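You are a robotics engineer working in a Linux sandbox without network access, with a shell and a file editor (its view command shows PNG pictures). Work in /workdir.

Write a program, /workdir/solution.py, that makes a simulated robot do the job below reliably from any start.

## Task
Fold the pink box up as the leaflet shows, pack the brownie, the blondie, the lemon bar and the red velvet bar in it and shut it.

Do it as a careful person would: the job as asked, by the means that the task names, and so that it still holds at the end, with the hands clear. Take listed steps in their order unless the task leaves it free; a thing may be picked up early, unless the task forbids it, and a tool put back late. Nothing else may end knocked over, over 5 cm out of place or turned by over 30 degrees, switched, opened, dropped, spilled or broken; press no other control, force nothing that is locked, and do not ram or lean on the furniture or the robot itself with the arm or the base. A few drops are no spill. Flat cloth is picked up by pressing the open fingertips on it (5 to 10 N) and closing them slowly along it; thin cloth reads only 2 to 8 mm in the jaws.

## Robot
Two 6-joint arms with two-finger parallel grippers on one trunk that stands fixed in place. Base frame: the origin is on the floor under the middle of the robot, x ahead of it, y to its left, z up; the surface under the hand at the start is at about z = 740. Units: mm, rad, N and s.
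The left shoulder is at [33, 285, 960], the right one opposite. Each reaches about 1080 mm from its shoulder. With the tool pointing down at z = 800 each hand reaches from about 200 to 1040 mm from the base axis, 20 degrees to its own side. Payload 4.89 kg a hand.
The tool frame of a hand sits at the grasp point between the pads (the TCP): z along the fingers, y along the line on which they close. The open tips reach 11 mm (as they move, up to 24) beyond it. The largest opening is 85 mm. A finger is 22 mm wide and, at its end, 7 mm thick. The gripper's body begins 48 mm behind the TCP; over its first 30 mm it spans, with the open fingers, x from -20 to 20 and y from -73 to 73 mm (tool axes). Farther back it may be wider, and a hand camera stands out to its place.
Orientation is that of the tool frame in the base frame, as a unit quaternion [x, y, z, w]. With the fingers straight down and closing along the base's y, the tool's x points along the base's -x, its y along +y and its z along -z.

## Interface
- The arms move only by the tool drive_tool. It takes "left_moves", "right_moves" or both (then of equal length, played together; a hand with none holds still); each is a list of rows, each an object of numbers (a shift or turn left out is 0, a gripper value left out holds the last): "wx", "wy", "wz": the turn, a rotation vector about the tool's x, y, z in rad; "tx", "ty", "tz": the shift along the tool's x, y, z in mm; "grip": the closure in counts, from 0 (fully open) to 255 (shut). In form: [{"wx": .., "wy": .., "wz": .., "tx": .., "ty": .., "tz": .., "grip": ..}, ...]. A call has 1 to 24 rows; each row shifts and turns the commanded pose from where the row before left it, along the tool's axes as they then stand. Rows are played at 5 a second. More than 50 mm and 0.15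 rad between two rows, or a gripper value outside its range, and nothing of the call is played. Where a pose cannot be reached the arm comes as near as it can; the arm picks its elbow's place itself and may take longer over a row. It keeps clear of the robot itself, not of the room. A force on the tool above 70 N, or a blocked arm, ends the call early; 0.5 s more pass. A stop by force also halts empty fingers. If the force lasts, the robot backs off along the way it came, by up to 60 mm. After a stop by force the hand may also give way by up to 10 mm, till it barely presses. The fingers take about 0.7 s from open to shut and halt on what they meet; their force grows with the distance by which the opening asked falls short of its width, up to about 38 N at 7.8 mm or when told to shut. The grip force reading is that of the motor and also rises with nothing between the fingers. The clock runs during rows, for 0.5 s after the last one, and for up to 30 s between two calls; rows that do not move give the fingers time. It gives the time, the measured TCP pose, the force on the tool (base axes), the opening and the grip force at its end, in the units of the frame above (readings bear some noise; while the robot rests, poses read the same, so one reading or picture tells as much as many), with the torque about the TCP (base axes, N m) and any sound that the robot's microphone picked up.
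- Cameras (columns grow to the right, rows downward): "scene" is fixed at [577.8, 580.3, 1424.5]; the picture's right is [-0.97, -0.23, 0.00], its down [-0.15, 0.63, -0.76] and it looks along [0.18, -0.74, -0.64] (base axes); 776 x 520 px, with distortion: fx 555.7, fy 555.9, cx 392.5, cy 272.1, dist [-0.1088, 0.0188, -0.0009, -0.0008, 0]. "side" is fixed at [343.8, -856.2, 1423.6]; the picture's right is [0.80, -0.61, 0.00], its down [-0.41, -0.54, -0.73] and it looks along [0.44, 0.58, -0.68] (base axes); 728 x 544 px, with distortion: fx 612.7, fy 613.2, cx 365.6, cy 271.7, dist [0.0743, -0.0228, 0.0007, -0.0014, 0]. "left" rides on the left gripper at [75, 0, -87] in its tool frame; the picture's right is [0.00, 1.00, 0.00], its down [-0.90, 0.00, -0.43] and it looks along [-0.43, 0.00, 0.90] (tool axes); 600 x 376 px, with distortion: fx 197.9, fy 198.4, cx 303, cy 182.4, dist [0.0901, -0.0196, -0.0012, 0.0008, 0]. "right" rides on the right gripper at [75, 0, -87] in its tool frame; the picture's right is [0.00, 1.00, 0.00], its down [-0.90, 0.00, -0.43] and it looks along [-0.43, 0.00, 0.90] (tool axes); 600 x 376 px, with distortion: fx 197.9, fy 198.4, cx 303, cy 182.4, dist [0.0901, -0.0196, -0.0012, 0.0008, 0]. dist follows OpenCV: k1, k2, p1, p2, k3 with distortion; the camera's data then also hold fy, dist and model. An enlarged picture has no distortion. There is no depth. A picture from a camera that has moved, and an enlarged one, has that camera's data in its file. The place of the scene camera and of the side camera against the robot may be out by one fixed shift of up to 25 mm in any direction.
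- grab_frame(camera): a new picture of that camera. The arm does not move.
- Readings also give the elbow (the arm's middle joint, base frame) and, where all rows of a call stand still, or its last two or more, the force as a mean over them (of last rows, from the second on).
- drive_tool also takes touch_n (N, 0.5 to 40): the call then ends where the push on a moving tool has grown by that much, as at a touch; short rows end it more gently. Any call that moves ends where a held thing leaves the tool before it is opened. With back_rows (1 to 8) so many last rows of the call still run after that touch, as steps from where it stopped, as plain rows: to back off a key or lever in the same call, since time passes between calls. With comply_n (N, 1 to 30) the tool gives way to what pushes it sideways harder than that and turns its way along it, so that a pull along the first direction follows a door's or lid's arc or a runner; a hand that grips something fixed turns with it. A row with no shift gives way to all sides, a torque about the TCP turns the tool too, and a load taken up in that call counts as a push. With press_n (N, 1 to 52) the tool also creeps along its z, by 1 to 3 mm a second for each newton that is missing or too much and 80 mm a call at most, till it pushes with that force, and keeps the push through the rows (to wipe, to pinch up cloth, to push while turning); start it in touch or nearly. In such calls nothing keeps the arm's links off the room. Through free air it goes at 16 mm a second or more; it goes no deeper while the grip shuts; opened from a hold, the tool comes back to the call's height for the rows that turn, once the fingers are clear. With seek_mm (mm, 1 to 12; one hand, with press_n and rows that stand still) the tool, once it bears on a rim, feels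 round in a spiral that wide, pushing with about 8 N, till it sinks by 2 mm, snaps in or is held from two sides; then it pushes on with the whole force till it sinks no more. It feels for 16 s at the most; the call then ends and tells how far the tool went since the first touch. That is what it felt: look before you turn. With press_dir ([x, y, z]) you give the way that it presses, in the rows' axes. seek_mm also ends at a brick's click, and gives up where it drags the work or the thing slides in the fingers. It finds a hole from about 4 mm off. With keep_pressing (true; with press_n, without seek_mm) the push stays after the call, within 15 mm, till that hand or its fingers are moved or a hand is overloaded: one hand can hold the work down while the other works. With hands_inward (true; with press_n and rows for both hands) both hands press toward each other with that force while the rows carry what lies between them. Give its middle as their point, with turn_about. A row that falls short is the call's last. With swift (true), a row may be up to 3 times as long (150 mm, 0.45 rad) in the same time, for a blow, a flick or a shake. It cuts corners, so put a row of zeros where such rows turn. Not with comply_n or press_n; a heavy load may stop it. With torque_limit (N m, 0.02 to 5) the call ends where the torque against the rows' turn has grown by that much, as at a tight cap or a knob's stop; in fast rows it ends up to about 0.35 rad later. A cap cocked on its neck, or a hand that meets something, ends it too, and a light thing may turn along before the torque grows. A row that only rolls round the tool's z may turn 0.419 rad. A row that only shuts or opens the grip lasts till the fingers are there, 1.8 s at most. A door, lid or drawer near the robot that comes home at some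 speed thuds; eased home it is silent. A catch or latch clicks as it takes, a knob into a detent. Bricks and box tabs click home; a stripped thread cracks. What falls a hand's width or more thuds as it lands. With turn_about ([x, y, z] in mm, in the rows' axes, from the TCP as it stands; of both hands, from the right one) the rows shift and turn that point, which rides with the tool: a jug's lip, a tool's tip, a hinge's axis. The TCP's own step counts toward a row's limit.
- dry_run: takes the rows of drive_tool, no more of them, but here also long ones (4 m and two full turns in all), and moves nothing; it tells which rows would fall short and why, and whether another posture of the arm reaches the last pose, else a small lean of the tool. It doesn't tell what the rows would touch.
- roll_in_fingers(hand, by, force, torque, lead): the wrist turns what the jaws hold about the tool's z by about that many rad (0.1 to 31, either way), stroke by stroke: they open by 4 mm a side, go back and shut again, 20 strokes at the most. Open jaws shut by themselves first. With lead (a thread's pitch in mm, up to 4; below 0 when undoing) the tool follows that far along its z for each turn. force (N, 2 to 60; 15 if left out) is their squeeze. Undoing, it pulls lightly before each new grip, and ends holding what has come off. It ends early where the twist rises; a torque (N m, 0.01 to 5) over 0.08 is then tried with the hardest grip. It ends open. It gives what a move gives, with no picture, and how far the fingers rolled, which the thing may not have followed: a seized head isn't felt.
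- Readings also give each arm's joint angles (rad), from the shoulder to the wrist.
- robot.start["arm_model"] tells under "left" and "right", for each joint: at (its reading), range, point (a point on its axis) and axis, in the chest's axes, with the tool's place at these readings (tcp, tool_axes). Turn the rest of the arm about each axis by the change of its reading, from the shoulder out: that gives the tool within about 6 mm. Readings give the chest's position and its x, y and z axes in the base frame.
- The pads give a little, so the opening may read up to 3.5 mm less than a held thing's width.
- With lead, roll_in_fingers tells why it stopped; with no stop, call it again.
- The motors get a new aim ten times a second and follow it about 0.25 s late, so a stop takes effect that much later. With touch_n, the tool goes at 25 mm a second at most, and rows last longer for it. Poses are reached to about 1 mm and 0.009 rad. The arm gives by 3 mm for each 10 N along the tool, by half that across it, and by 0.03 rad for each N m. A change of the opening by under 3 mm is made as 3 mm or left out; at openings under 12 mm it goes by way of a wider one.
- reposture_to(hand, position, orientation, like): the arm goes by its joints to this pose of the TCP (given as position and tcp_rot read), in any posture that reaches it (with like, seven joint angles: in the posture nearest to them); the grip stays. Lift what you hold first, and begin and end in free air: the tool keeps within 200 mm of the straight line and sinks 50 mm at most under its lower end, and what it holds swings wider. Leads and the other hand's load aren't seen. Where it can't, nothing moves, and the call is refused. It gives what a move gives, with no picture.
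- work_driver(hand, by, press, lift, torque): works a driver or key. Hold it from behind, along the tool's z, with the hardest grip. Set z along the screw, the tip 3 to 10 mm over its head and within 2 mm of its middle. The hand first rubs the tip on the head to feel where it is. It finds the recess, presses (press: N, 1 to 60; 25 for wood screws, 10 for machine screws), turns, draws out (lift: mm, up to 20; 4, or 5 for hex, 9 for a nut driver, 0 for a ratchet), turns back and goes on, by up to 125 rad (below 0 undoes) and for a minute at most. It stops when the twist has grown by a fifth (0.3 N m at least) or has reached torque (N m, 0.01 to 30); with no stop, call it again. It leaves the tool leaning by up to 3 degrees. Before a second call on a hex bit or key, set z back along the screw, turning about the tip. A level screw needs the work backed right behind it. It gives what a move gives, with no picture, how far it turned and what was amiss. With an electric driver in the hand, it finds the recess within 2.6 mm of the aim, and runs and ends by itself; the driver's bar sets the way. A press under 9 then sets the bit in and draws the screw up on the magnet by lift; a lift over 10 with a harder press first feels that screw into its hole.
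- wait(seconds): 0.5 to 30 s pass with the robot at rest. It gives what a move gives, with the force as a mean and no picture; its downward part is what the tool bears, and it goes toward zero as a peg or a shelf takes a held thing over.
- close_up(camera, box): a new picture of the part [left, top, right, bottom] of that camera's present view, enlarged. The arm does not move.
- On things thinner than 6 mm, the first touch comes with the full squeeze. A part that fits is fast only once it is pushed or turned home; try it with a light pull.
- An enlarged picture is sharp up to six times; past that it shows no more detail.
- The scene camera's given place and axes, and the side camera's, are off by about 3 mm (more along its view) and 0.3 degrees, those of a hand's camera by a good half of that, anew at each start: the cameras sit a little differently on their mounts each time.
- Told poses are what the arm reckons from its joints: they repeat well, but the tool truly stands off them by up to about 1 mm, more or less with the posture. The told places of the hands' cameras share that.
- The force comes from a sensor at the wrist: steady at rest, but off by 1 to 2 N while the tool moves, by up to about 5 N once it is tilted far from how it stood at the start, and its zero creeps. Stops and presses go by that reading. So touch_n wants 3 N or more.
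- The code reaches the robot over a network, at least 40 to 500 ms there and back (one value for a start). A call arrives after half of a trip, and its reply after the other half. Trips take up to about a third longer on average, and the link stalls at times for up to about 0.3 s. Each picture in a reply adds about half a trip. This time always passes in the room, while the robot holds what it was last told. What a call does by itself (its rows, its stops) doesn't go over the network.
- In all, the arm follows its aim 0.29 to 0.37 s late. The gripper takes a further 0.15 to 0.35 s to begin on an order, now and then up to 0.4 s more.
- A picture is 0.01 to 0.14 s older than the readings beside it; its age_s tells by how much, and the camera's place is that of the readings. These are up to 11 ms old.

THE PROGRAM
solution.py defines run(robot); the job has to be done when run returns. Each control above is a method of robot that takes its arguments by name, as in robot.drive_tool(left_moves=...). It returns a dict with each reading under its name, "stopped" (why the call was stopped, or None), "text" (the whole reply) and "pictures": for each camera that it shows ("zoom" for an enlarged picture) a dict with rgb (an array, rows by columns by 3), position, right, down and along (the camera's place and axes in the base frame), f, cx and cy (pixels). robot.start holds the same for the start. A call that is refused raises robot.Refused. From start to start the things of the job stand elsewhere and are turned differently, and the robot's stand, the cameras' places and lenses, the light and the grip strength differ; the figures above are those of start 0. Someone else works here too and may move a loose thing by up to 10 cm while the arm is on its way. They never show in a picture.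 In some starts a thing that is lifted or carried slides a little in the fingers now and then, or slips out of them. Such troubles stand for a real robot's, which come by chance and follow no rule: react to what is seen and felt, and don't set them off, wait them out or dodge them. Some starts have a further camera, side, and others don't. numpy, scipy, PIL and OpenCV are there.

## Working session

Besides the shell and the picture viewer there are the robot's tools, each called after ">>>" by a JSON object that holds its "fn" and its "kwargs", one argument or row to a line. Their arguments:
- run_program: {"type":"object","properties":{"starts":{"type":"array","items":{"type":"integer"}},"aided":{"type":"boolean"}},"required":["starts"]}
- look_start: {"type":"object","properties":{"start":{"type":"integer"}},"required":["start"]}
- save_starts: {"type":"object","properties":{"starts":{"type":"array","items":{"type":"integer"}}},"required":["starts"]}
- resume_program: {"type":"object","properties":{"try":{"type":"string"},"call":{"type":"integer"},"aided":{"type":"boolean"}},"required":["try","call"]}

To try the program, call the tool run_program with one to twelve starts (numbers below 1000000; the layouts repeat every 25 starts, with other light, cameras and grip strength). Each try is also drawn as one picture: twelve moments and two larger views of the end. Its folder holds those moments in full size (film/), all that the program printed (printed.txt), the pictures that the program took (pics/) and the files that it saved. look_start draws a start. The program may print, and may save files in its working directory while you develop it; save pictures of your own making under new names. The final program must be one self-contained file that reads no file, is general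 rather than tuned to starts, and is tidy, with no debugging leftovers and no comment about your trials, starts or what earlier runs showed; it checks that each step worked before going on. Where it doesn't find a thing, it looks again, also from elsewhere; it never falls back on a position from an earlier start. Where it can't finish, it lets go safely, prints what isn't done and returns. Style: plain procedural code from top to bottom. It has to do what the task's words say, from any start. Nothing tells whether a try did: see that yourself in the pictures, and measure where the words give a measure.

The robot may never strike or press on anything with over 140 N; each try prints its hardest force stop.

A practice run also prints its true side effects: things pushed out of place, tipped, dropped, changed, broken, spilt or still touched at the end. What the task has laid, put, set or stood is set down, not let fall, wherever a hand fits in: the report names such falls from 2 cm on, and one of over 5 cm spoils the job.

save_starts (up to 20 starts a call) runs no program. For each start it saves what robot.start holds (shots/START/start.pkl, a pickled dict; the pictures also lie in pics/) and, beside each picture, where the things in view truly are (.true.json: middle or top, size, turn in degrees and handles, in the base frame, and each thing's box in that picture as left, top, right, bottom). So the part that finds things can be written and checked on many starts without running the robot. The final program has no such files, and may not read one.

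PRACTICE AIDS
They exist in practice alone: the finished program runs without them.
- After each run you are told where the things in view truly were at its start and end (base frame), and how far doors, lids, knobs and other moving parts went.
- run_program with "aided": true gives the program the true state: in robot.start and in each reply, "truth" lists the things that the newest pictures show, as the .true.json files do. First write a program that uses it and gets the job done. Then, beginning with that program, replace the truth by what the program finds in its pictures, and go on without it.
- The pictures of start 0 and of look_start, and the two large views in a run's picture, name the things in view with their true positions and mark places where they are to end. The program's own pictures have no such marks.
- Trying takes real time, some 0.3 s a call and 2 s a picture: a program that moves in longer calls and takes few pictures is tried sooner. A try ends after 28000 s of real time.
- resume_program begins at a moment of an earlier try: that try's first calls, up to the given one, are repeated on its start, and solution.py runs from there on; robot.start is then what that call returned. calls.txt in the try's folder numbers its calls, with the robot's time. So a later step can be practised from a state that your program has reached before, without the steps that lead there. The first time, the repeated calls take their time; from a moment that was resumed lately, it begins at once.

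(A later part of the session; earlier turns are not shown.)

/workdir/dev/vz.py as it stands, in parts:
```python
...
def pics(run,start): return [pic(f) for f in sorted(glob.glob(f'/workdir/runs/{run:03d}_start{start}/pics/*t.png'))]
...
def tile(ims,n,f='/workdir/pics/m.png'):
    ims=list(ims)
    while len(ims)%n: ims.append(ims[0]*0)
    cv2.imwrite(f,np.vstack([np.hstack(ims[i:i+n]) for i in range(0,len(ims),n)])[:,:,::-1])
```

```bash
cd /workdir; cat src/3_look.py src/4_fold.py
```

```text
# ---------------------------------------------------------------- looking around

def survey(hands):
    """Views of the near and of the far part of the table."""
    views = []
    for x, lean in ((720, 0), (850, 20)):
        poses = {hand: np.array([x, 130 if hand == 'left' else -260, 230, 180, lean, 0]) for hand in hands}
        move({hand: over_to(hand, pose, 100) for hand, pose in poses.items()}, jaws=dict.fromkeys(hands, 85), free=True)
        views += [take_view(hand) for hand in hands]
    return views


def look(*loose, v=70):
    """Both hands look down on the box, to renew its place and the angles of the loose folds."""
    for u, z in ((-40, 210), (10, 250), (-80, 270)):
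        poses = {'left': in_reach('left', at(u, v - 270, z - 60)), 'right': in_reach('right', at(u, v, z))}
        move({hand: [height(now.pose[hand], max(now.pose[hand][2], 100)), pose] for hand, pose in poses.items()},
             jaws=dict.fromkeys(HANDS, 0), free=True)
        if find_box([take_view(hand) for hand in HANDS], loose):
            return
    raise Failed('the box is not seen as it should be')


def calibrate(hand, v):
    """Find how a hand's camera sits on its mount, from three views of the flat blank."""
    for _ in range(3):
        views = []
        for heading, z in ((250, 160), (180, 210), (110, 160)):
            pose = in_reach(hand, at(0, v, z, heading - now.box[2], point=(75, 0, 0)))
            move({hand: pose}, jaws={hand: 0}, free=True)
            views.append(take_view(hand))
        if find_box(views[1:2]) and fit_box(views, calibrate=hand):
            return
    raise Failed(f'the {hand} camera does not show the blank well')


# ---------------------------------------------------------------- the cakes

CAKE_GRIP = 43.9            # enough to carry a cake, too little to dent it
SLOTS = ((-43, -17, 0), (-17, 45, -90), (43, 19, 0), (17, -41, -90))    # u, v and the hand's turn


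def cake_grasp(name):
    """The most upright pose of the left hand on a cake, with the most room for its fingers."""
    place = now.cakes[name]
    way = outward('left', place)
    bearing = np.degrees(np.arctan2(way[1], way[0]))
    others = [[*now.cakes[other][:2], 32] for other in now.cakes if other != name]
    walls = [[*placed([u, v, 0], now.box)[:2], 0] for s in range(-80, 81, 10)
             for u, v in ((s, -80), (s, 84), (-80, s), (80, s))]
    obstacles = np.array(others + walls)
    choices = []
    for heading in nearest_angle(place[2] + np.arange(0, 360, 90), bearing + 188):
        if abs(heading - bearing - 188) > 170:      # the wrist does not turn that far
            continue
        fingers = placed([[0, 36, 0], [0, -36, 0]], [*place[:2], heading])[:, None, :2]
        room = (np.linalg.norm(fingers - obstacles[:, :2], axis=2) - obstacles[:, 2]).min()
        axes = spin(heading)[:2, :2]
        signs = np.sign(way @ axes)
        most = 48 if signs[0] > 0 else 38           # less with the camera under the hand
        for lean in [(a, 0) for a in range(0, most, 2)] + [(most, b) for b in range(0, 15, 2)]:
            pose = np.array([*place[:2], 18.5, heading, *axes @ (signs * lean)])
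            pose[:3] -= tool_axes(pose) @ (tips(CAKE_GRIP) - [0, 0, 6.5])
            if spare_reach('left', pose) >= 0:
                choices.append((lean[0] + 5 * lean[1] + abs(heading - 135) / 100 - 2 * min(room, 16), pose))
                break
    if not choices:
        raise Failed(f'the {name} is out of reach')
    return min(choices, key=lambda choice: choice[0])[1]


def find_cakes(names, views):
    for name in names:
        place = spot_cake(name, views)
        if place is not None:
            now.cakes[name] = place


def hover_over_cake(name):
    """Bring the open left hand over a cake that it sees there, and return the pose to grasp it."""
    for _ in range(6):
        if name in now.cakes:
            z = CARD if in_the_box(now.cakes[name], 80) else 0
            grasp = cake_grasp(name)
            move({'left': over_to('left', height(grasp, 65), 80) + [height(grasp, 65)]}, jaws={'left': 85}, free=True)
            place = measure_cake(name, take_view('left'), now.cakes.pop(name), z)
            if place is not None:
                now.cakes[name] = place
                change = cake_grasp(name) - grasp
                if np.abs(change[:3]).max() < 8 and np.abs(change[3:]).max() < 10:
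                    return grasp + change + [0, 0, z, 0, 0, 0]
                continue
        find_cakes([name], survey(['left']))
    raise Failed(f'the {name} is not found')


def in_the_box(place, half):
    return np.abs(in_box_frame([*place[:2], 0])).max() < half


def carry_cake(name, grasp, goal, floor):
    """Take a cake to goal = [x, y, heading] and set it down; tell whether it stands there."""
    move({'left': height(grasp, 42)}, jaws={'left': 62}, rest=1)
    move({'left': grasp}, step=20)
    set_jaws('left', CAKE_GRIP)
    turn = spin(goal[2] - grasp[3])
    foot = CARD if in_the_box(now.cakes[name], 80) else 0
    offset = turn @ (grasp[:3] - [*now.cakes.pop(name)[:2], foot])
    rest = np.array([*(offset + [goal[0], goal[1], floor]), goal[2], *turn[:2, :2] @ grasp[4:]])
    lift = 65 if floor or foot else 42
    now.set_down = height(grasp, grasp[2])
    move({'left': [grasp + [0, 0, lift - foot, 0, 0, 0], rest + [0, 0, lift - floor, 0, 0, 0]]}, step=35, free=True)
    held = measure_cake(name, take_view('left'), goal, lift)
    if held is None:
        now.set_down = None
        return False
    rest[:2] -= (held - goal)[:2]
    rest[3] -= nearest_angle(held[2] - goal[2], 0, 90)
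    move({'left': [height(rest, now.pose['left'][2]), height(rest, rest[2] + 10), rest]}, step=15)
    set_jaws('left', 52, rest=2)
    now.set_down = None
    move({'left': height(rest, 85)}, step=25, free=True)
    place = measure_cake(name, take_view('left'), goal, floor)
    if place is not None:
        now.cakes[name] = place
    return place is not None and np.hypot(*(place - goal)[:2]) < 9


def distance_from(polygons, grid):
    return cv2.distanceTransform(1 - painted(polygons, grid), cv2.DIST_L2, 5) * (grid[1, 0, 0] - grid[0, 0, 0])


def put_aside(name, polygons):
    """Move a cake to a bare spot within easy reach and off the polygons."""
    views = survey(['left'])
    find_cakes([name], views)
    grid = grid_around((now.edge + 200, 100), (260, 280), 4)
    bare = np.max([sample(view['bare'], project(view, grid)) for view in views], axis=0) > 0.5
    bare |= grid[..., 0] < now.edge + 8
    room = 4 * cv2.distanceTransform(cv2.medianBlur(bare.astype(np.uint8), 3), cv2.DIST_L2, 5)
    grasp = hover_over_cake(name)
    way = outward('left', grasp)
    span = np.linalg.norm(grid[..., :2] - (grasp[:2] - way), axis=2)
    free = ((room > 48) & (distance_from(polygons, grid) > 50) & (span < REACH - 15)
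            & (grid[..., 0] > now.edge + 45) & (grid[..., 1] < 320))
    if not free.any():
        raise Failed(f'there is no room to put the {name} aside')
    cost = np.linalg.norm(grid[..., :2] - grasp[:2], axis=2) - 8 * np.minimum(room, 66)
    spot = grid[np.unravel_index(np.where(free, cost, np.inf).argmin(), cost.shape)]
    swing = outward('left', spot)
    heading = grasp[3] + np.degrees(np.arctan2(swing[1], swing[0]) - np.arctan2(way[1], way[0]))
    carry_cake(name, grasp, np.array([*spot[:2], heading]), 0)


def room_around(place, front):
    return placed([(u, v, 0) for u, v in mirrored([(170, -front), (170, 360)])], place)


def clear_cakes(polygons):
    """Put aside the cakes that stand on or by the polygons."""
    for _ in range(10):
        for _ in range(2):
            if len(now.cakes) < len(CAKES):
                find_cakes(set(CAKES) - set(now.cakes), survey(['left']))
        in_the_way = [name for name, place in now.cakes.items()
                      if painted(polygons, grid_around(place, (30, 30), 2)).any()]
        if not in_the_way:
            return
        put_aside(max(in_the_way, key=lambda name: now.cakes[name][1]), polygons)
    raise Failed('cakes are still in the way')


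def pack(name, slot):
    move({'right': at(0, 340, 240)})
    for _ in range(6):
        grasp = hover_over_cake(name)
        if np.hypot(*grasp[4:]) > 0:
            put_aside(name, [room_around(now.box, 110)])
        elif carry_cake(name, grasp, np.array([*placed([*slot[:2], 0], now.box)[:2], now.box[2] + slot[2]]), CARD):
            return
    raise Failed(f'the {name} is not in its place')


# ---------------------------------------------------------------- folding

def work_places():
    """Where the blank is folded, and where the lid is done: near side over the edge, in reach of both hands."""
    x = min(now.edge + 90, max(745, now.edge + 45))
    first = np.array([x, max(-200, -250 + 1.55 * (x - 675)), 180])
    dx, dy = outward('left', (now.edge + 107, 0))
    return first, np.array([now.edge + 90, max(-92, 45 - dy - np.sqrt((REACH - 15) ** 2 - dx ** 2)), 180])


def slide_blank(goal):
    """Pinch the bridge between the floor's two slots, and slide the blank to the goal."""
    def pinch(place, z, width=53):
        return at(0, -80.5, z, -90, (0, -40), tips(width) - [HALF_FINGER, 0, 0], place)

    for _ in range(6):
        start = now.box
        move({'right': over_to('right', pinch(start, 60), 90) + [pinch(start, 60)]}, jaws={'right': 62}, free=True)
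        if not find_box([take_view('right')]):
            look()
        if np.abs(now.box - goal).max() < 5 and abs(now.box[2] - goal[2]) < 2:
            return
        if np.abs(now.box - start).max() > 8:
            clear_for_slide(goal)
            continue
        start = now.box
        move({'right': pinch(start, 7, 62)})
        move({'right': pinch(start, -4, 62)}, step=2, touch_n=3)
        z = felt('right', tips(62) - [HALF_FINGER, 0, 0])[2]
        move({'right': pinch(start, z - 0.5)}, jaws={'right': 46}, rest=4)
        if opening('right') > 49:
            move({'right': [pinch(place, z + 0.3) for place in np.linspace(start, goal, 9)]}, step=20, swing=4)
            now.box = goal
        set_jaws('right', 60, rest=2)
    raise Failed('the blank does not slide to its place')


def clear_for_slide(goal):
    swept = [placed(face, place) for place in np.linspace(now.box, goal, 12) for face in box_faces({})]
    first, second = work_places()
    clear_cakes(swept + [room_around(first, 230), room_around(second, 130)])


def crease(name, holder, spot, length, along, turn, over, dwell):
    """Raise a flat panel by its cut edge, and bend it well past upright so that it stays up.

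    The holder pins the card at spot = (u, v, lean). along gives the other hand's two places
    along the crease: for the first lift, and for the rest.
    """
    hand = HANDS[1 - HANDS.index(holder)]
    _, point, away, _ = PANELS[name]
    away = np.array(away)
    hinge = away @ point
    face = -round(away @ [cos(turn), sin(turn)])
    side = (HALF_FINGER * face, 0, 0)

    def finger(out, z, c=along[1]):
        return at(*(away * (hinge + out) + np.abs(away[::-1]) * c), z, turn, point=side)

    def lift(z, start, end, c, force):
        angles = [start] * 3 + list(np.linspace(start, end, 8))
        path = [finger(length * cos(a) + 3.5, z + length * (sin(a) - sin(start)), c) for a in angles]
        move({hand: path}, press_n=force, press_dir=[face, 0, 0])

    def bend(angle, radius=length - 9):
        return finger(radius * cos(angle) + 1.5 * sin(angle), 1.5 + radius * sin(angle) - 1.5 * cos(angle))

    beside = finger(length + 8, 18, along[0])
    move({hand: over_to(hand, beside, 90) + [height(beside, 60)]}, jaws={hand: 0})
    hold_down(holder, spot[0], spot[1], 45, 90, (0, spot[2]))
    move({hand: beside}, free=True)
    if finger(length, 0)[0] < now.edge - HALF_FINGER - 12:
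        move({hand: height(beside, -12)}, step=20)
        lift(-12, 0, 48, along[0], 15)
    else:
        move({hand: [height(beside, z) for z in (7, 3, 0, -2)]}, rest=2)
        lift(felt(hand)[2] - 0.3, 0, 42, along[0], 20)
        move({hand: finger(length + 10, 36, along[0])}, free=True)
        move({hand: [finger(length + 8, 10), finger(length + 3, 2)]}, step=25)
        lift(2, 12, 52, along[1], 12)
    steps = [angle for angle in (110, 130, 145, 160) if angle < over - 5]
    move({hand: [finger(18, length / 1.85), finger(2, length / 1.65), *map(bend, steps), bend(over, length - 7)]},
         step=20, rest=dwell)
    move({hand: [*map(bend, steps[::-1] + [90]), finger(20, length), finger(30, 75)]}, step=25, free=True)
    let_go(holder)


def fold_up(name, least, *how, v=70):
    """Crease a panel until it stays at the least angle."""
    for _ in range(4):
        crease(name, *how)
        look(name, v=v)
        if now.folds[name] >= least:
            return
    raise Failed(f'the {name} does not stay up')


def swing_ear(hand, s, e, start, end, inset=83, dwell=0):
    """Sweep a fingertip round the crease of the ear at side s and end e of the floor."""
    def finger(angle, z=22):
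        u, v = inset - 41 * sin(angle) + 12 * cos(angle), 83.2 + 41 * cos(angle) + 10 * sin(angle)
        return in_reach(hand, at(s * u, e * v, z))

    move({hand: over_to(hand, finger(start), 75) + [finger(start, 62)]}, jaws={hand: 0}, free=True)
    move({hand: [finger(angle) for angle in [*np.arange(start, end, 19), end]]}, rest=dwell)
    move({hand: [finger(end - back) for back in (25, 50, 80, 100)] + [finger(end - 100, 80)]})


def fold_sides():
    for name, spot, along in (('near', (-35, 0, 40), (25, 35)), ('far', (20, -15, 40), (5, 50))):
        now.folds.update({f'{name} back ear': -35, f'{name} front ear': -35})
        fold_up(f'{name} side', 70, 'left', spot, 52, along, 0, 170, 10)


def fold_ears():
    for holder, worker, end, e in (('left', 'right', 'back', 1), ('right', 'left', 'front', -1)):
        ears = {f'far {end} ear': -1, f'near {end} ear': 1}
        for attempt in range(4):
            undone = [name for name in ears if now.folds[name] < 40]
            if not undone:
                break
            if attempt == 3:
                raise Failed(f'the {undone[0]} does not stay in')
            hold_down(holder, 0, -112 * e, 25)
            for name in undone:
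                swing_ear(worker, ears[name], e, -62, 160)
                now.folds[name] = 78
            let_go(holder)
            look('near side', 'far side', *undone)


def raise_front_wall():
    """Take the upright inner wall by its faces and carry it round the front wall's crease."""
    def grasp(angle, above=21):
        return at(0, -87.5 - 51 * cos(angle), 1.4 + 51 * sin(angle) + above)

    move({'left': over_to('left', grasp(0, 70), 85) + [grasp(0, 70)]}, jaws={'left': 50}, free=True)
    move({'left': grasp(0)}, step=25)
    set_jaws('left', 0)
    if 1.5 < opening('left') < 6:
        move({'left': [grasp(angle) for angle in range(10, 91, 10)]}, rest=2)
    set_jaws('left', 44, rest=1)
    move({'left': grasp(70, 75)}, free=True)


def roll_inner_wall():
    """Roll the inner wall over with one finger, squeeze both walls, and rock the tabs into their slots."""
    def finger(v, z, width=44):
        return at(0, v - width / 2, z, point=tips(width))

    def astride(v, z, lean=0):
        return at(0, v, z, 0, (0, lean))

    move({'left': [finger(-165, 120), finger(-165, 80)]}, jaws={'left': 44})
    move({'left': [finger(-130, 80), finger(-95, 85)]}, step=20)
    move({'left': [finger(-70, 78), finger(-55, 64), finger(-50, 54)]}, step=12, rest=2)
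    move({'left': [finger(-50, 40), finger(-45, 34), finger(-44, 25)]}, step=8, rest=2)
    for width, z in ((34, 20), (24, 17)):
        move({'left': finger(width - 88, z, width)}, jaws={'left': width}, rest=3)
    move({'left': astride(-76, 10)}, step=5)
    move({'left': astride(-80, 7)}, jaws={'left': 0}, rest=5)
    now.clicks = 0
    for rise in (12, 14, 16):
        move({'left': astride(-81, rise)}, step=1.5)
        move({'left': astride(-82, 6)}, step=1.5)
        for lean in (8, -4, 0):
            move({'left': astride(-82, 8, lean)}, swing=3)
        if now.clicks:
            break
    set_jaws('left', 30)
    move({'left': astride(-83, 80)}, free=True)
    if now.clicks:
        move({'left': astride(-83, 62)}, jaws={'left': 0}, rest=2)
        move({'left': astride(-83, 45)}, step=3, touch_n=15)
        move({'left': astride(-83, 80)}, free=True)


def fold_front():
    fold_up('inner wall', 50, 'right', (0, 55, -10), 53.3, (0, 0), 90, 138, 1)
    for _ in range(3):
        hold_down('right', 0, 55, 45, 90, (0, -10))
        if now.folds['front wall'] < 25:
            raise_front_wall()
        roll_inner_wall()
        let_go('right')
        now.folds.update({'front wall': 90, 'inner wall': 178, 'near side': 90, 'far side': 90,
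                          'near front ear': 90, 'far front ear': 90})
        look('front wall')
        if now.folds['front wall'] > 80:
            return
    raise Failed('the tabs do not lock')


def grip_front_wall():
    move({'left': over_to('left', at(0, -83, 80), 80) + [at(0, -83, 80)]}, jaws={'left': 30}, free=True)
    move({'left': at(0, -83, 25)}, step=20)
    set_jaws('left', 0)
    if not 6 < opening('left') < 14:
        raise Failed('the front wall is not between the fingers')


def release_front_wall():
    set_jaws('left', 30, rest=2)
    let_go('left', 80)


def drag_tray(goal):
    grip_front_wall()
    move({'left': [at(0, -83, 25.5, place=place) for place in np.linspace(now.box, goal, 5)]}, step=20, swing=4)
    now.box = goal
    release_front_wall()
    look()


def fold_wings_and_flap():
    fold_up('near wing', 80, 'left', (-20, 205, 40), 43.5, (245, 255), 0, 178, 10, v=200)
    fold_up('far wing', 80, 'left', (10, 205, 40), 43.5, (235, 265), 0, 178, 10, v=200)
    fold_up('flap', 40, 'left', (10, 205, 40), 43.3, (0, 0), 90, 115, 4, v=200)


def on_lid(back, lid, along, off):
    """v and z of a point that lies along the lid from its crease, and off its inner face."""
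    return (86.5 + 51.1 * cos(back) + along * cos(back + lid) - off * sin(back + lid),
            1.4 + 51.1 * sin(back) + along * sin(back + lid) + off * cos(back + lid))


def behind(v, z, lean=45):
    """The right fingertips, pointing at the box from behind."""
    return at(0, v, z, 90, (0, -lean), (-HALF_FINGER, 0, 0))


def behind_lid(angle):
    return behind(*on_lid(89, angle, 50, -1.5), np.interp(angle, [20, 70], [45, 25]))


def push_lid_up():
    """From under the lid's far end, push the back wall upright, then slide down to the lid's crease."""
    move({'right': [behind(370, 220), behind(360, 50)]}, jaws={'right': 0}, free=True)
    move({'right': [behind(260, 40)] + [behind(86.5 + 175 * cos(a), 175 * sin(a)) for a in range(17, 90, 8)]}, step=30)
    move({'right': behind_lid(0)}, step=30, rest=3)


def raise_back_wall():
    def wing(angle, off=17):
        return at(76, *on_lid(angle, 0, 34 + angle / 45, off), -90, (0, angle - 50))

    grip_front_wall()
    for s in (-1, 1):
        swing_ear('right', s, 1, 50, 168, inset=78.6, dwell=10)
    move({'right': at(60, 150, 110)})
    release_front_wall()
    hold_down('left', -5, -25, 25, -90, (0, 26))
    move({'right': over_to('right', wing(0, 70), 110) + [wing(0, 70)]}, jaws={'right': 30}, free=True)
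    move({'right': wing(0)}, step=20)
    set_jaws('right', 0)
    if not 1.5 < opening('right') < 6:
        raise Failed('the near wing is not between the fingers')
    move({'right': [wing(angle) for angle in range(10, 61, 10)]}, rest=6)
    move({'right': wing(30)})
    set_jaws('right', 30, rest=2)
    move({'right': [wing(30, 80), at(120, 380, 250, -20)]})
    push_lid_up()
    move({'right': [behind_lid(12), behind_lid(28)]}, step=20, rest=3)
    move({'right': [behind_lid(0), behind(200, 70), behind(330, 100), behind(330, 230)]}, free=True)
    let_go('left', 110)
    now.folds.update({'back wall': 36, 'lid': 7, 'near back ear': 92, 'far back ear': 92})
    move({'right': at(-40, 200, 240)})
    look('back wall', 'lid')
    if now.folds['back wall'] < 20:
        raise Failed('the back wall does not rise')


def shut():
    def top(slope, along=62):
        return behind(*on_lid(89.5, 90.5 - slope, along, -1.5), 25)

    def front(v, z, lean=30):
        return at(0, v, z, -90, (0, lean), (-HALF_FINGER, 0, 0))

    for _ in range(3):
        move({'left': over_to('left', front(-110, 35, 20), 100) + [front(-110, 35, 20)]}, jaws={'left': 0}, free=True)
        move({'left': front(-90, 35, 20)})
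        move({'right': height(now.pose['right'], 240)})
        push_lid_up()
        move({'right': [behind_lid(angle) for angle in (15, 30, 45, 52)] + [top(36)]}, step=20)
        move({'left': [front(-125, 50), front(-130, 110)], 'right': [top(30), top(17)]}, step=20, rest=1)
        _, v, z = felt('right', (-HALF_FINGER, 0, 0))
        slope = np.degrees(np.arctan2(z - 54, 87 - v))
        v, z = on_lid(89.5, 90.5 - slope, 163, 0)
        tuck = [front(v - 30 * cos(a) - 1.4 * sin(a), z - 30 * sin(a) + 1.4 * cos(a)) for a in (10, 35, 50, 65, 78, 90)]
        move({'left': tuck}, step=10, rest=1)
        move({'left': front(-73, z - 32), 'right': top(10)}, step=3)
        move({'left': [front(-110, 75), front(-130, 100)]})
        move({'right': [top(6, 80), top(4, 110)]}, step=15)
        move({'right': top(0, 110)}, step=3, rest=5)
        move({'right': height(now.pose['right'], 240)}, step=25, free=True)
        now.folds.update({'back wall': 89, 'lid': 91, 'flap': 88})
        look('lid', v=150)
        if now.folds['lid'] > 83:
            return
    raise Failed('the lid does not stay shut')


# ---------------------------------------------------------------- the job

def begin():
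    views = survey(HANDS)
    now.edge = find_edge(views)
    now.box = np.array([now.edge + 170, -180, 180])
    if not find_box(views, span=90):
        look()
    find_cakes(CAKES, views)


def place_blank():
    goal, _ = work_places()
    clear_for_slide(goal)
    move({'left': over_to('left', np.array([650, 280, 200, 180, 0, 0]), 100)})
    calibrate('right', 0)
    slide_blank(goal)
    move({'right': [height(now.pose['right'], 150), at(0, 280, 200)]})
    move({'left': height(now.pose['left'], 200)})
    calibrate('left', -70)
    look()


def prepare(robot):
    now.robot, now.reading = robot, robot.start
    now.pose = {hand: np.array([0, 0, 0, 180, 0, 0]) for hand in HANDS}
    now.pose = {hand: measured(hand) for hand in HANDS}
    now.mount = {hand: np.zeros(6) for hand in HANDS}
    now.folds = dict.fromkeys(PANELS, 0)
    now.cakes, now.clicks, now.set_down = {}, 0, None


STEPS = [('find the things', begin),
         ('bring the blank to the edge of the table', place_blank),
         ('fold the sides up', fold_sides),
         ('fold the ears in', fold_ears),
         ('fold the front wall and lock it', fold_front),
         ('draw the box nearer', lambda: drag_tray(work_places()[1])),
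         ('fold the wings and the flap', fold_wings_and_flap),
         ('raise the back wall', raise_back_wall),
         *((f'pack the {name}', lambda name=name, slot=slot: pack(name, slot)) for name, slot in zip(CAKES, SLOTS)),
         ('shut the lid', shut)]


def run(robot):
    prepare(robot)
    for number, (what, step) in enumerate(STEPS):
        try:
            step()
        except (Failed, robot.Refused) as reason:
            print(f'Stopped, as {reason}. Not done:', ', '.join(what for what, _ in STEPS[number:]))
            return
    print('The box is folded, packed and shut.')
```

```bash
cd /workdir; cat dev/wrap.py b.py dev/vz.py dev/t3.py dev/tv.py fake.py; ls runs | tail -12; ls runs/032_start2 runs/032_start2/pics; nproc
```

```text
# ================= dev wrapper =================
import pickle, time, sys
np.set_printoptions(precision=1, suppress=True, linewidth=200)
RESUME = None
CHEAT = False
D = SimpleNamespace(n=0, truth={}, log={}, looks=[], fresh={})
TN = {'far side': 'left side', 'near side': 'right side', 'far back ear': 'left back ear', 'far front ear': 'left front ear', 'near back ear': 'right back ear', 'near front ear': 'right front ear', 'far wing': 'left lid wing', 'near wing': 'right lid wing', 'flap': 'lid flap'}
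SH = {'left side': 'far', 'right side': 'near', 'left back ear': 'eFB', 'left front ear': 'eFF', 'right back ear': 'eNB', 'right front ear': 'eNF', 'front wall': 'h1', 'wall top': 'h2', 'inner wall': 'h3', 'back wall': 'back', 'lid': 'lid', 'left lid wing': 'wF', 'right lid wing': 'wN', 'lid flap': 'flap'}
class Spy:
    def __init__(s, robot): s.r = robot; s.start = robot.start; s.Refused = robot.Refused
    def __getattr__(s, name):
        def f(**kw):
            r = getattr(s.r, name)(**kw); D.n += 1
            for t in r.get('truth') or []: D.truth[t['name']] = {k: t[k] for k in ('centre', 'yaw', 'tilt', 'now') if k in t}; D.fresh[t['name']] = D.n
            ex = [l for l in r['text'].split('\n') if not l.startswith(('left_', 'right_', 'chest', 'time')) and 'joints allow' not in l]
            if name == 'drive_tool':
                fr = sys._getframe(2); who = f'{fr.f_code.co_name}:{fr.f_lineno}'
                if who.startswith(('set_jaws', 'let_go', 'move', 'lift')): fr = fr.f_back; who += f'<{fr.f_code.co_name}:{fr.f_lineno}'
                s2 = ''
                for h in HANDS:
                    if h + '_moves' in kw and hasattr(now, 'box'):
                        old = now.reading; now.reading = r; s2 += f" {h[0]}{felt(h)} F{(spin(now.box[2]).T @ r[h + '_ft_force']).round().astype(int)} w{r[h + '_width']}/{r[h + '_grip_force']}"; now.reading = old
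                open('trace.txt', 'a').write(f"{D.n} t{r['time']:.0f} {who}{s2} {' '.join(ex)}\n")
                for l in ex:
                    if 'left the tool' not in l and 'as was asked' not in l: print(f'  [{D.n}] {who}', l[:130])
            return r
        return f
def true_place():
    b = D.truth['pink box']; return np.array([*b['centre'][:2], b['yaw'] % 360])
def true_fold(name):
    g = lambda n: D.truth.get('pink box ' + n, {}).get('now', 0)
    return g('wall top') + g('inner wall') if name == 'inner wall' else g(TN.get(name, name))
def angles():
    return ' '.join(f"{s}={D.truth['pink box ' + n]['now']:.0f}" for n, s in SH.items() if 'pink box ' + n in D.truth and abs(D.truth['pink box ' + n]['now'] - getattr(D, 'last' + s, 0)) > 2.5 and not setattr(D, 'last' + s, D.truth['pink box ' + n]['now']))
def slim(v): return (v['hand'], int(v['rgb'].sum()))
_find_box = find_box
def find_box(views, loose=(), span=30):
    rec = dict(kind='box', n=D.n, views=[slim(v) for v in views], loose=loose, span=span, box=now.box.copy(), folds=dict(now.folds), mount=dict(now.mount))
    ok = _find_box(views, loose, span)
    if D.truth:
        rec['truth'] = dict(D.truth); e = now.box - true_place()
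        msg = f"<{D.n}> {'' if ok else 'FAIL '}e{e} " + ' '.join(f'{n}:{now.folds[n]:.0f}' for n in loose) + ' | ' + angles()
        open('trace.txt', 'a').write(msg + '\n')
        if loose or not ok or np.abs(e).max() > 2: print(msg)
        if CHEAT and (not ok or np.abs(e).max() > 2.5): now.box = true_place()
        if CHEAT:
            for n in loose: now.folds[n] = true_fold(n)
            ok = True
    else: print(f"<{D.n}> {'' if ok else 'FAIL '}{now.box} " + ' '.join(f'{n}:{now.folds[n]:.0f}' for n in loose))
    D.looks.append(rec)
    return ok
_fit_box = fit_box
def fit_box(views, loose=(), calibrate=None):
    if calibrate: D.looks.append(dict(kind='cal', n=D.n, views=[slim(v) for v in views], box=now.box.copy(), folds=dict(now.folds), mount=dict(now.mount), truth=dict(D.truth), hand=calibrate))
    ok = _fit_box(views, loose, calibrate)
    if calibrate: print('cal', calibrate, ok, now.mount[calibrate].round(2).tolist(), now.box - true_place() if D.truth else '')
    return ok
_measure_cake = measure_cake
def measure_cake(name, view, near, z=0):
    p = _measure_cake(name, view, near, z)
    D.looks.append(dict(kind='cake', n=D.n, name=name, views=[slim(view)], near=near, z=z, mount=dict(now.mount), truth=dict(D.truth)))
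    if name in D.truth:
        t = D.truth[name]; tp = np.array([*t['centre'][:2], t['yaw']])
        e = None if p is None else np.array([*(p - tp)[:2], nearest_angle(p[2] - tp[2], 0, 90)])
        msg = f"<{D.n}> {name} z{z:.0f} true {t['centre']} {t['tilt'] or ''} e{e}"
        open('trace.txt', 'a').write(msg + '\n')
        if e is None or np.abs(e).max() > 3: print(msg)
        if CHEAT and (e is None or np.abs(e).max() > 3) and np.hypot(*(tp - near)[:2]) < 40 and abs(t['centre'][2] - 753 - z) < 15: p = tp
    elif p is None: print(f'<{D.n}> {name} z{z:.0f} none')
    return p
_spot_cake = spot_cake
def spot_cake(name, views):
    p = _spot_cake(name, views)
    D.looks.append(dict(kind='spot', n=D.n, name=name, views=[slim(v) for v in views], edge=now.edge, mount=dict(now.mount), truth=dict(D.truth)))
    if name in D.truth:
        tp = np.array([*D.truth[name]['centre'][:2], 0]); bad = p is None or np.hypot(*(p - tp)[:2]) > 15
        if bad: print(f'<{D.n}> spot {name} {p} true {tp}')
        if bad and CHEAT: p = tp
    return p
_put_aside = put_aside
def put_aside(name, polygons):
    a = now.cakes.get(name); _put_aside(name, polygons); print(f'<{D.n}> aside {name} {a} -> {now.cakes.get(name)}')
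def checkpoint(k):
    D.log[D.n] = pickle.dumps((k, {a: b for a, b in vars(now).items() if a not in ('robot', 'reading')}, D.n, D.truth, {h: now.robot.start['arm_model'][h] for h in HANDS})).hex()
_run, _prepare = run, prepare
def run(robot):
    global prepare
    spy = Spy(robot); first = 0
    if RESUME:
        first, state, D.n, D.truth, am = pickle.loads(bytes.fromhex(RESUME)); spy.start = dict(robot.start, arm_model=am)
        def prepare(r): _prepare(r); vars(now).update(state)
    def wrapped(k, what, step):
        def f():
            checkpoint(k); open('trace.txt', 'a').write(f'== {k} {what}\n'); print(f"== {k} call {D.n} t{now.reading['time']:.0f}"); step()
        return what, f
    STEPS[:] = [wrapped(k, *s) for k, s in enumerate(STEPS)][first:LAST]
    try: _run(spy)
    finally:
        pickle.dump(D.log, open('state.pkl', 'wb')); print('end', D.n, now.reading['time'], angles())
        if not getattr(robot, 'fake', 0): pickle.dump(D.looks, open('looks.pkl', 'wb'))
LAST = 99
"""b.py [-f] [-c] [-l LAST] [-r RUN START CALL] [extra.py]: -f final, -c cheat"""
import sys, pickle, glob
a = sys.argv[1:]
s = ''.join(open(f).read() for f in sorted(glob.glob('/workdir/src/*.py')))
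if '-f' not in a:
    s += open('/workdir/dev/wrap.py').read()
    if '-c' in a: s = s.replace('CHEAT = False', 'CHEAT = True')
    if '-l' in a: s = s.replace('LAST = 99', 'LAST = ' + a[a.index('-l') + 1])
    if '-r' in a:
        r, st, c = a[a.index('-r') + 1:][:3]
        s = s.replace('RESUME = None', 'RESUME = ' + repr(pickle.load(open(f'/workdir/runs/{int(r):03d}_start{st}/state.pkl', 'rb'))[int(c)]))
    for f in a:
        if f.endswith('.py'): s += open(f).read()
open('/workdir/solution.py', 'w').write(s); compile(s, 'solution.py', 'exec')
import sys, pickle, glob, time
exec(''.join(open(f).read() for f in sorted(glob.glob('/workdir/src/*.py'))))
np.set_printoptions(precision=1,suppress=True,linewidth=200)
import json
def pic(f):
    j={k:(np.array(v) if isinstance(v,list) else v) for k,v in json.load(open(f[:-3]+'json')).items()}; j['rgb']=cv2.imread(f)[:,:,::-1].copy(); j['file']=f; j['hand']=f.split('_')[-1][:-4]; return j
def pics(run,start): return [pic(f) for f in sorted(glob.glob(f'/workdir/runs/{run:03d}_start{start}/pics/*t.png'))]
def load(run,start):
    P={(p['hand'],int(p['rgb'].sum())):p for p in pics(run,start)}; L=pickle.load(open(f'/workdir/runs/{run:03d}_start{start}/looks.pkl','rb'))
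    for r in L: r['views']=[P[v] for v in r['views']]
    return L
def setup(r):
    now.mount=dict(r['mount'])
    if 'box' in r: now.box=r['box'].copy(); now.folds=dict(r['folds'])
    if 'edge' in r: now.edge=r['edge']
    return [view_of(v['hand'],v) for v in r['views']]
def tplace(r):
    b=r['truth']['pink box']; return np.array([*b['centre'][:2],b['yaw']%360])
def tile(ims,n,f='/workdir/pics/m.png'):
    ims=list(ims)
    while len(ims)%n: ims.append(ims[0]*0)
    cv2.imwrite(f,np.vstack([np.hstack(ims[i:i+n]) for i in range(0,len(ims),n)])[:,:,::-1])
exec(open('/workdir/dev/vz.py').read())
# per-picture free camera, residual per outline edge in mm
ids=[];
for name,(*_,o) in PANELS.items():
    c=np.array(o,float)
    for k,(a,b) in enumerate(zip(c,np.roll(c,-1,0))):
        for s in np.arange(3,np.hypot(*(b-a))-3,5): ids.append((name,tuple(a),tuple(b)))
R={}
for st in (2,5,8,14):
    for p in pics(32,st)[2:]:
        v=view_of(p['hand'],p); now.mount={h:np.zeros(6) for h in HANDS}; now.folds=dict.fromkeys(PANELS,0); now.box=np.array([760,-200,180.])
        if p['position'][2]<980: continue
        find_box([v],span=45)
        if not fit_box([v],calibrate=p['hand']): pass
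        i,f,n=edges_found(v,now.box,now.folds,None,3)
        if len(i)<100: continue
        px=project(v,outline_seen(v,now.box,now.folds))[i]
        sc=((px[:,0]-px[:,2])*n).sum(1); e=((f-px[:,0])*n).sum(1)/sc
        for k,x in zip(i,e): R.setdefault(ids[k],[]).append(x)
for k,x in R.items():
    if len(x)>15: print(k[0],[float(a) for a in k[1]],[float(a) for a in k[2]],len(x),round(float(np.median(x)),1),round(float(np.std(x)),1))
ims=[]
for st,ns in ((2,('012','019')),(5,('013','019')),(14,('013','022'))):
    fs=[p for p in pics(32,st) if p['hand']=='left' and p['position'][2]<930]
    for p in (fs[0],[q for q in fs if q['position'][2]<905][0]):
        v=view_of('left',p); im=p['rgb'].copy()
        for c in CAKES:
            m=coloured(v,CAKES[c]).astype(np.uint8); cv2.drawContours(im,cv2.findContours(m,cv2.RETR_LIST,cv2.CHAIN_APPROX_NONE)[0],-1,(0,255,0) if c!='brownie' else (0,200,255),1)
        ims.append(cv2.resize(im[110:300,200:400],None,fx=1.8,fy=1.8))
tile(ims,3)
import sys, pickle, json, glob, time
exec(open('/workdir/src/1_base.py').read()+open('/workdir/src/2_see.py').read())
np.set_printoptions(precision=1,suppress=True,linewidth=200)
def truth_place(T):
    "refined from several parts' rounded centres"
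    b=T['pink box']; A=[];B=[]
    ref={'pink box':(0,0),'pink box lid':(0,219.15),'pink box back wall':(0,112.05),'pink box right side':(107.35,0),'pink box left side':(-107.35,0)}
    for n,p in ref.items():
        if n in T: A.append(p); B.append(T[n]['centre'][:2])
    A=np.array(A);B=np.array(B)
    f=least_squares(lambda v:(placed(np.c_[A,0*A[:,0]],v)[:,:2]-B).ravel(),[*b['centre'][:2],b['yaw']%360]); return f.x
if __name__=='__main__':
  for s in list(range(15))+[31,56,81]:
    d=pickle.load(open(f'/workdir/shots/{s}/start.pkl','rb')); T={}
    for f in glob.glob(f'/workdir/shots/{s}/pics/*.true.json'):
        for t in json.load(open(f))['things']: T[t['name']]=t
    now.mount={h:np.zeros(6) for h in HANDS}; now.folds={n:0 for n in PANELS}; now.box=np.array([780,-180,180.])
    t0=time.time(); views=[view_of(h,d['pictures'][h]) for h in HANDS]
    now.edge=find_edge(views); ok=find_box(views,span=60); t1=time.time()
    out=f'{s} edge {now.edge} {ok} err {now.box-truth_place(T)} t{t1-t0:.1f} '
    for n in CAKES:
        c=spot_cake(n,views); t=np.array([*T[n]['centre'][:2],T[n]['yaw']])
        if c is None: out+=f' {n[:3]} none'; continue
        m=measure_cake(n,views[0],c)
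        out+=f' {n[:3]} {np.hypot(*(c-t)[:2]):.0f}'+(' -' if m is None else f' {np.array([*(m-t)[:2],nearest_angle(m[2]-t[2],0,90)]).round().astype(int)}')
    print(out,f't{time.time()-t1:.1f}')
"""kinematic dry run of src/*: reach, joint limits, clearance between the arms, with ideal vision"""
import sys, pickle, json, glob, numpy as np, os
sys.path.insert(0, '/workdir/dev'); import kin
from scipy.spatial.transform import Rotation as Rot
class Fake:
    class Refused(Exception): pass
    def __init__(s, n):
        s.start = d = pickle.load(open(f'/workdir/shots/{n}/start.pkl', 'rb')); s.truth = {}
        for f in glob.glob(f'/workdir/shots/{n}/pics/*.true.json'):
            for t in json.load(open(f))['things']: s.truth[t['name']] = t
        s.q = {h: np.array(d[h + '_joint angles'])[kin.J] for h in ('left', 'right')}
        s.T = {}; s.w = {'left': 85.2, 'right': 85.2}; s.t = 0; s.n = 0; s.seen = {}
        for h in s.q:
            T = np.eye(4); T[:3, :3] = Rot.from_quat(d[h + '_tcp_rot']).as_matrix(); T[:3, 3] = d[h + '_position']; s.T[h] = T
    def reply(s):
        r = dict(time=s.t, stopped=None, text='click', pictures={})
        for h in s.q:
            r.update({h + '_position': s.T[h][:3, 3].tolist(), h + '_tcp_rot': Rot.from_matrix(s.T[h][:3, :3]).as_quat().tolist(), h + '_ft_force': [0, 0, 50], h + '_ft_torque': [0, 0, 0], h + '_width': s.w[h], h + '_grip_force': 0})
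        return r
    def drive_tool(s, left_moves=None, right_moves=None, **kw):
        s.n += 1; M = {h: m for h, m in (('left', left_moves), ('right', right_moves)) if m}
        N = len(next(iter(M.values()))); assert 1 <= N <= 24; s.t += N * .2 + .8
        fr = sys._getframe(2); who = f'{fr.f_code.co_name}:{fr.f_lineno}'
        for _ in range(2): fr = fr.f_back; who += f'<{fr.f_code.co_name}:{fr.f_lineno}'
        msg = {}; best = (999,)
        for i in range(N):
            for h, m in M.items():
                r = m[i]; w = np.array([r.get(k, 0) for k in ('wx', 'wy', 'wz')]); t = np.array([r.get(k, 0) for k in ('tx', 'ty', 'tz')])
                if np.linalg.norm(t) > 50 or np.linalg.norm(w) > .15: msg[h + ' ROW TOO LONG'] = (i, np.linalg.norm(t).round(), np.linalg.norm(w).round(3))
                D = np.eye(4); D[:3, :3] = Rot.from_rotvec(w).as_matrix(); D[:3, 3] = t; s.T[h] = s.T[h] @ D
                if 'grip' in r: s.w[h] = float(np.interp(r['grip'], [0, 60, 100, 120, 160, 200, 240, 255], [85.2, 65.1, 52.5, 45.1, 31.1, 18.5, 4.8, 0]))
                s.q[h], e = kin.ik(h, s.T[h], s.q[h])
                L = kin.lim(h); mar = np.minimum(s.q[h] - L[:, 0], L[:, 1] - s.q[h])
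                if e > 1: msg[h + ' SHORT'] = (i, round(e), s.T[h][:3, 3].round().tolist())
                for j in range(6):
                    if mar[j] < (0.2 if j == 2 else 0.08): msg[f'{h} j{j+1}'] = (i, round(float(mar[j]), 2))
            C = {h: kin.caps(h, s.q[h], s.w[h]) for h in s.q}
            best = min(best, (*kin.clear(C['left'], C['right']), i))
        if best[0] < 22: msg['clear'] = (round(best[0]), *best[1:])
        if msg: print(f'   {s.n} {who}', msg)
        return s.reply()
def dry(n):
    f = Fake(n); G = {}; exec(compile(''.join(open(p).read() for p in sorted(glob.glob('/workdir/src/*.py'))), 'solution', 'exec'), G); now = G['now']
    cakes = {c: np.array([*f.truth[c]['centre'][:2], f.truth[c]['yaw']]) for c in G['CAKES']}
    edge = {0: 639, 1: 639, 8: 639, 5: 689}.get(n % 25, 589); first = []
    def find_box(views, loose=(), span=30):
        if not first: b = f.truth['pink box']; now.box = np.array([*b['centre'][:2], b['yaw'] % 360]); first.append(1)
        for k in loose: now.folds[k] = {'back wall': 36, 'flap': 60, 'inner wall': 70}.get(k, 90)
        return True
    def opening(h):
        return {'slide_blank': 53, 'grip_front_wall': 9}.get(sys._getframe(1).f_code.co_name, 3)
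    def measure_cake(name, view, near, z=0):
        if sys._getframe(1).f_code.co_name == 'carry_cake': cakes[name] = np.array(near, float)
        return cakes[name].copy()
    def sample(layer, grid):
        ok = grid[..., 0] > edge
        for c in [*cakes.values(), *[t['centre'] for k, t in f.truth.items() if 'peg' in k or 'tile' in k]]: ok &= np.hypot(grid[..., 0] - c[0], grid[..., 1] - c[1]) > 32
        return ok * 1.
    pa = G['put_aside']
    def put_aside(name, polygons):
        a = cakes[name]; g = G['cake_grasp'](name); pa(name, polygons); print('   aside', name, a.round(), '->', cakes[name].round(), 'heading', g[3].round(), 'lean', np.hypot(*g[4:]).round())
    G.update(take_view=lambda h: {'bare': 0}, project=lambda v, g: g, sample=sample, find_edge=lambda v: edge, find_box=find_box, fit_box=lambda *a, **k: True, opening=opening, measure_cake=measure_cake, spot_cake=lambda name, v: np.array([*cakes[name][:2], 0]), put_aside=put_aside)
    G['run'](f); print('   time', round(f.t), 'calls', f.n, [p.round().tolist() for p in G['work_places']()])
if __name__ == '__main__':
    for a in sys.argv[1:]: print('== start', a); dry(int(a))
024_start181
025_start181
026_start181
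027_start181
028_start181
029_start181
030_start181
031_start181
032_start14
032_start2
032_start5
032_start8
runs/032_start2:
calls.txt
film
film.png
pics
printed.txt
solution.py
state.pkl
trace.txt

runs/032_start2/pics:
000_left.json
000_left.png
000_right.json
000_right.png
000_scene.json
000_scene.png
000_side.json
000_side.png
002_left.json
002_left.png
003_right.json
003_right.png
006_left.json
006_left.png
007_right.json
007_right.png
010_left.json
010_left.png
012_left.json
012_left.png
015_left.json
015_left.png
017_left.json
017_left.png
024_left.json
024_left.png
029_left.json
029_left.png
033_right.json
033_right.png
035_right.json
035_right.png
038_right.json
038_right.png
041_right.json
041_right.png
050_right.json
050_right.png
055_left.json
055_left.png
058_left.json
058_left.png
060_left.json
060_left.png
063_left.json
063_left.png
064_right.json
064_right.png
2
```

```bash
cd /workdir; cat runs/032_start2/printed.txt; cat runs/032_start2/trace.txt | cut -c1-200 | head -90; cat runs/032_start2/pics/012_left.json
```

```text
== 0 call 0 t0
<6> spot lemon bar [811.5  88.    0. ] true [815. 106.   0.]
== 1 call 6 t6
<12> red velvet bar z0 true [693.0, -129.0, 753.0]  eNone
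<14> red velvet bar z0 true [693.0, -129.0, 753.0]  eNone
<19> red velvet bar z42 true [720.0, 93.0, 795.0]  eNone
<23> aside red velvet bar [ 693.5 -130.     0. ] -> [719.3  90.8 149.5]
cal right True [-1.05, 1.01, -4.78, -0.1, 0.59, -0.23] [ 0.5  0.  -0.1]
<32> e[ 0.3 -2.3  0. ]  | 
  [34] slide_blank:707 stopped in row 6 (right hand): the force on the tool changed by as much as was asked; the commanded pose now lies on the row's lin
<39> e[ 0.5 -2.3  0.4]  | 
cal left True [-1.74, 2.46, -2.09, 0.24, 0.23, 0.03] [-0.2 -0.1 -0.2]
== 2 call 50 t93
Stopped, as row 1 steps farther than a row can; nothing moved. Not done: fold the sides up, fold the ears in, fold the front wall and lock it, draw the box nearer, fold the wings and the flap, raise the back wall, pack the brownie, pack the blondie, pack the lemon bar, pack the red velvet bar, shut the lid
end 60 120.7 near=88 eNB=-38 eNF=-38
== 0 find the things
1 t2 survey:504 
4 t6 survey:504 
<6> e[ 0.1  0.6 -0.6]  | 
== 1 bring the blank to the edge of the table
7 t11 survey:504 l[ 276.9 -311.9  230.1] F[0 0 1] w85.2/0.1 
9 t14 survey:504 l[ 155.9 -358.7  229.1] F[ 0 -1  0] w85.2/0.0 
11 t19 hover_over_cake:581 l[208.6 -60.5  65.2] F[ 0 -1  0] w85.2/0.0 
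<12> red velvet bar z0 true [693.0, -129.0, 753.0]  eNone
13 t22 hover_over_cake:581 l[210.9 -60.3  65.1] F[ 0 -1  1] w85.2/0.0 
<14> red velvet bar z0 true [693.0, -129.0, 753.0]  eNone
15 t24 carry_cake:599 l[212.1 -60.5  42. ] F[ 0 -1  1] w62.4/0.1 
16 t25 carry_cake:600 l[212.3 -60.3   9.8] F[0 0 1] w62.4/0.0 
17 t28 set_jaws:189<carry_cake:601 l[212.1 -60.2  10.2] F[ 0 -1  2] w42.8/0.7 
18 t30 carry_cake:608 l[ 265.2 -277.    52.2] F[0 0 0] w42.4/0.8 
<19> red velvet bar z42 true [720.0, 93.0, 795.0]  eNone
20 t33 carry_cake:615 l[ 264.5 -274.5   10.1] F[0 0 0] w42.4/1.1 
21 t35 set_jaws:189<carry_cake:616 l[ 264.5 -274.4   10.3] F[ 0 -1  0] w51.6/0.0 
22 t37 carry_cake:618 l[ 264.9 -274.6   85.7] F[ 0 -1  0] w51.6/0.0 
<23> red velvet bar z0 true [720.0, 90.0, 753.0]  e[-0.7  0.8 -0.5]
24 t41 place_blank:997 l[ 395.9 -426.5  200.4] F[ 0 -1  0] w51.6/0.2 
25 t44 calibrate:526 r[  1.2 -75.  159.7] F[0 0 0] w0.0/17.1 
27 t47 calibrate:526 r[-71.3 -26.2 210.8] F[0 0 0] w0.0/17.5 
29 t51 calibrate:526 r[-48.9  56.7 159.4] F[0 0 0] w0.0/16.5 
<30> e[-0.7 -1.8 -0.5]  | 
31 t56 slide_blank:697 r[  0.  -91.1  65. ] F[ 2 -1  0] w61.6/0.0 
<32> e[ 0.3 -2.3  0. ]  | 
33 t58 slide_blank:706 r[ -0.1 -93.4  10.2] F[ 1 -1  0] w61.6/0.1 
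34 t60 slide_blank:707 r[ -0.2 -93.    3.2] F[ 2 -1  0] w61.6/0.2 stopped in row 6 (right hand): the force on the tool changed by as much as was asked; the commanded pose now lies on the row's line, a
35 t62 slide_blank:709 r[ -0.1 -91.1   5.2] F[ 1 -2  2] w52.4/16.3 
36 t67 slide_blank:711 r[229.6 -79.    5.2] F[ 2 -1  0] w52.4/16.1 
37 t69 set_jaws:189<slide_blank:713 r[ -0.1 -90.5   5.2] F[ 1 -1 -1] w59.5/0.1 
38 t71 slide_blank:697 r[  0.3 -90.6  64.4] F[ 2 -2  0] w62.4/0.0 
<39> e[ 0.5 -2.3  0.4]  | 
40 t76 place_blank:1000 r[ -2.2 279.7 202.4] F[ 0  0 -1] w62.4/0.0 
41 t77 place_blank:1001 l[  29.2 -481.3  200.3] F[0 0 0] w51.6/0.1 
42 t81 calibrate:526 l[ -25.9 -140.5  159.7] F[0 0 0] w0.0/16.8 
44 t84 calibrate:526 l[-75.1 -69.2 209.5] F[0 0 0] w0.0/17.1 
46 t88 calibrate:526 l[-25.9   1.2 160.2] F[-1 -1  1] w0.0/16.7 
<47> e[-0.9  0.5 -0.3]  | 
48 t93 look:513 l[ -38.9 -200.8  149.3] F[0 0 0] w0.0/17.0 r[-41.4  69.4 210.6] F[0 0 0] w0.0/16.9 
<50> e[-0.1  0.8 -0.1]  | 
== 2 fold the sides up
51 t97 crease:748 r[151.6  23.5  60.3] F[0 0 0] w0.0/16.9 
52 t102 hold_down:202 l[-35.2   8.6  34.8] F[0 1 1] w0.0/17.2 
53 t103 hold_down:203 l[-34.7   8.1  15.4] F[0 1 1] w0.0/16.9 
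54 t105 hold_down:205 l[-34.8   8.2   9.1] F[11 -4 44] w0.0/11.2 
55 t107 crease:750 r[151.4  23.6  18.1] F[-1  0  0] w0.0/16.3 
56 t109 crease:752 r[151.8  24.6 -12.2] F[-1  0  0] w0.0/16.8 
57 t112 lift:742<crease:753 r[126.   25.8  24.7] F[ 4  1 -2] w0.0/11.3 
58 t116 crease:761 r[49.2 34.7 16.6] F[11  1 11] w0.0/11.2 
59 t119 crease:763 r[121.   34.9  76.4] F[-1  0  0] w0.0/17.0 
60 t121 let_go:211<crease:764 l[-34.9   9.5  33.8] F[0 1 0] w0.0/16.8 
{"position": [742.0, 130.2, 1049.1], "right": [-0.0037, 1.0, -0.0015], "down": [0.702, 0.0037, 0.7122], "along": [0.7122, 0.0016, -0.702], "f": 197.9, "cx": 303.0, "cy": 182.4, "fy": 198.4, "dist": [0.0901, -0.0196, -0.0012, 0.0008, 0], "model": "radial", "age_s": 0.026}
```

View /workdir/start0/pics/000_side.png

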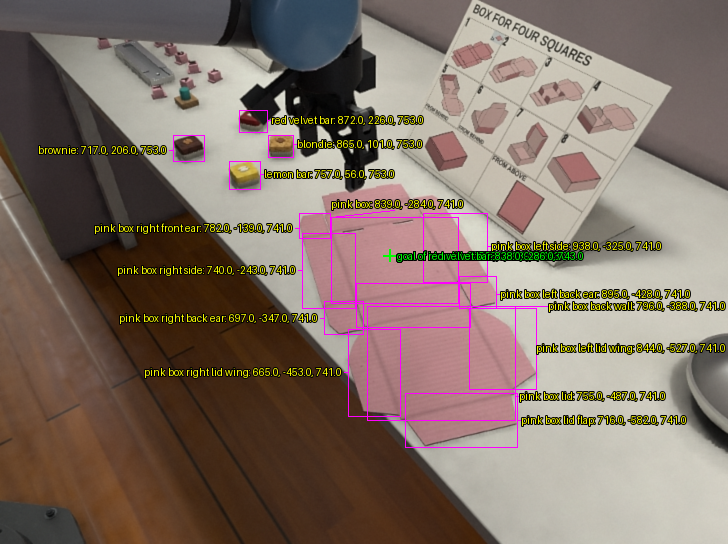

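```bash
cd /workdir; cat > dev/t4.py <<'E'
exec(open('/workdir/dev/vz.py').read())
ims=[]
for st in (2,5,8,14):
    fs=[p for p in pics(32,st) if p['hand']=='left' and p['position'][2]<960]
    print(st,[(p['file'][-12:-9],p['position'].round().tolist()) for p in fs])
    for p in fs[:6]:
        im=p['rgb'][100:290,205:400].copy(); im=cv2.resize(im,None,fx=1.3,fy=1.3); cv2.putText(im,f"{st}:{p['file'][-12:-9]}",(2,14),0,.5,(0,255,0)); ims.append(im)
    while len(ims)%6: ims.append(ims[0]*0)
tile(ims,6)
E
python3 dev/t4.py; grep -h "true" runs/032_start*/trace.txt
```

```text
2 [('015', [696.0, -54.0, 917.0]), ('017', [640.0, -77.0, 917.0]), ('024', [653.0, 130.0, 904.0]), ('029', [654.0, 128.0, 937.0])]
5 [('014', [800.0, 19.0, 909.0]), ('020', [805.0, 150.0, 898.0]), ('025', [802.0, 148.0, 931.0])]
8 []
14 [('015', [649.0, 126.0, 917.0]), ('017', [629.0, 124.0, 917.0]), ('025', [620.0, 214.0, 904.0]), ('030', [621.0, 213.0, 937.0]), ('037', [795.0, 119.0, 917.0]), ('044', [817.0, 202.0, 904.0]), ('049', [816.0, 201.0, 937.0])]
<12> blondie z0 true [650.0, 52.0, 753.0]  e[-3.5  1.   0. ]
<14> blondie z0 true [650.0, 52.0, 753.0]  e[-3.8  0.2  0. ]
<20> blondie z42 true [649.0, 144.0, 794.0]  eNone
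<24> blondie z0 true [650.0, 144.0, 753.0]  e[-3.  -0.5  1.9]
<30> brownie z0 true [797.0, 48.0, 753.0]  eNone
<35> brownie z42 true [830.0, 128.0, 793.0]  eNone
<39> brownie z0 true [829.0, 128.0, 753.0]  e[-3.5 -0.5  0. ]
<12> red velvet bar z0 true [693.0, -129.0, 753.0]  eNone
<14> red velvet bar z0 true [693.0, -129.0, 753.0]  eNone
<19> red velvet bar z42 true [720.0, 93.0, 795.0]  eNone
<23> red velvet bar z0 true [720.0, 90.0, 753.0]  e[-0.7  0.8 -0.5]
<12> brownie z0 true [885.0, 22.0, 753.0]  eNone
<17> brownie z42 true [888.0, 152.0, 793.0]  eNone
<21> brownie z0 true [885.0, 152.0, 753.0]  eNone
```

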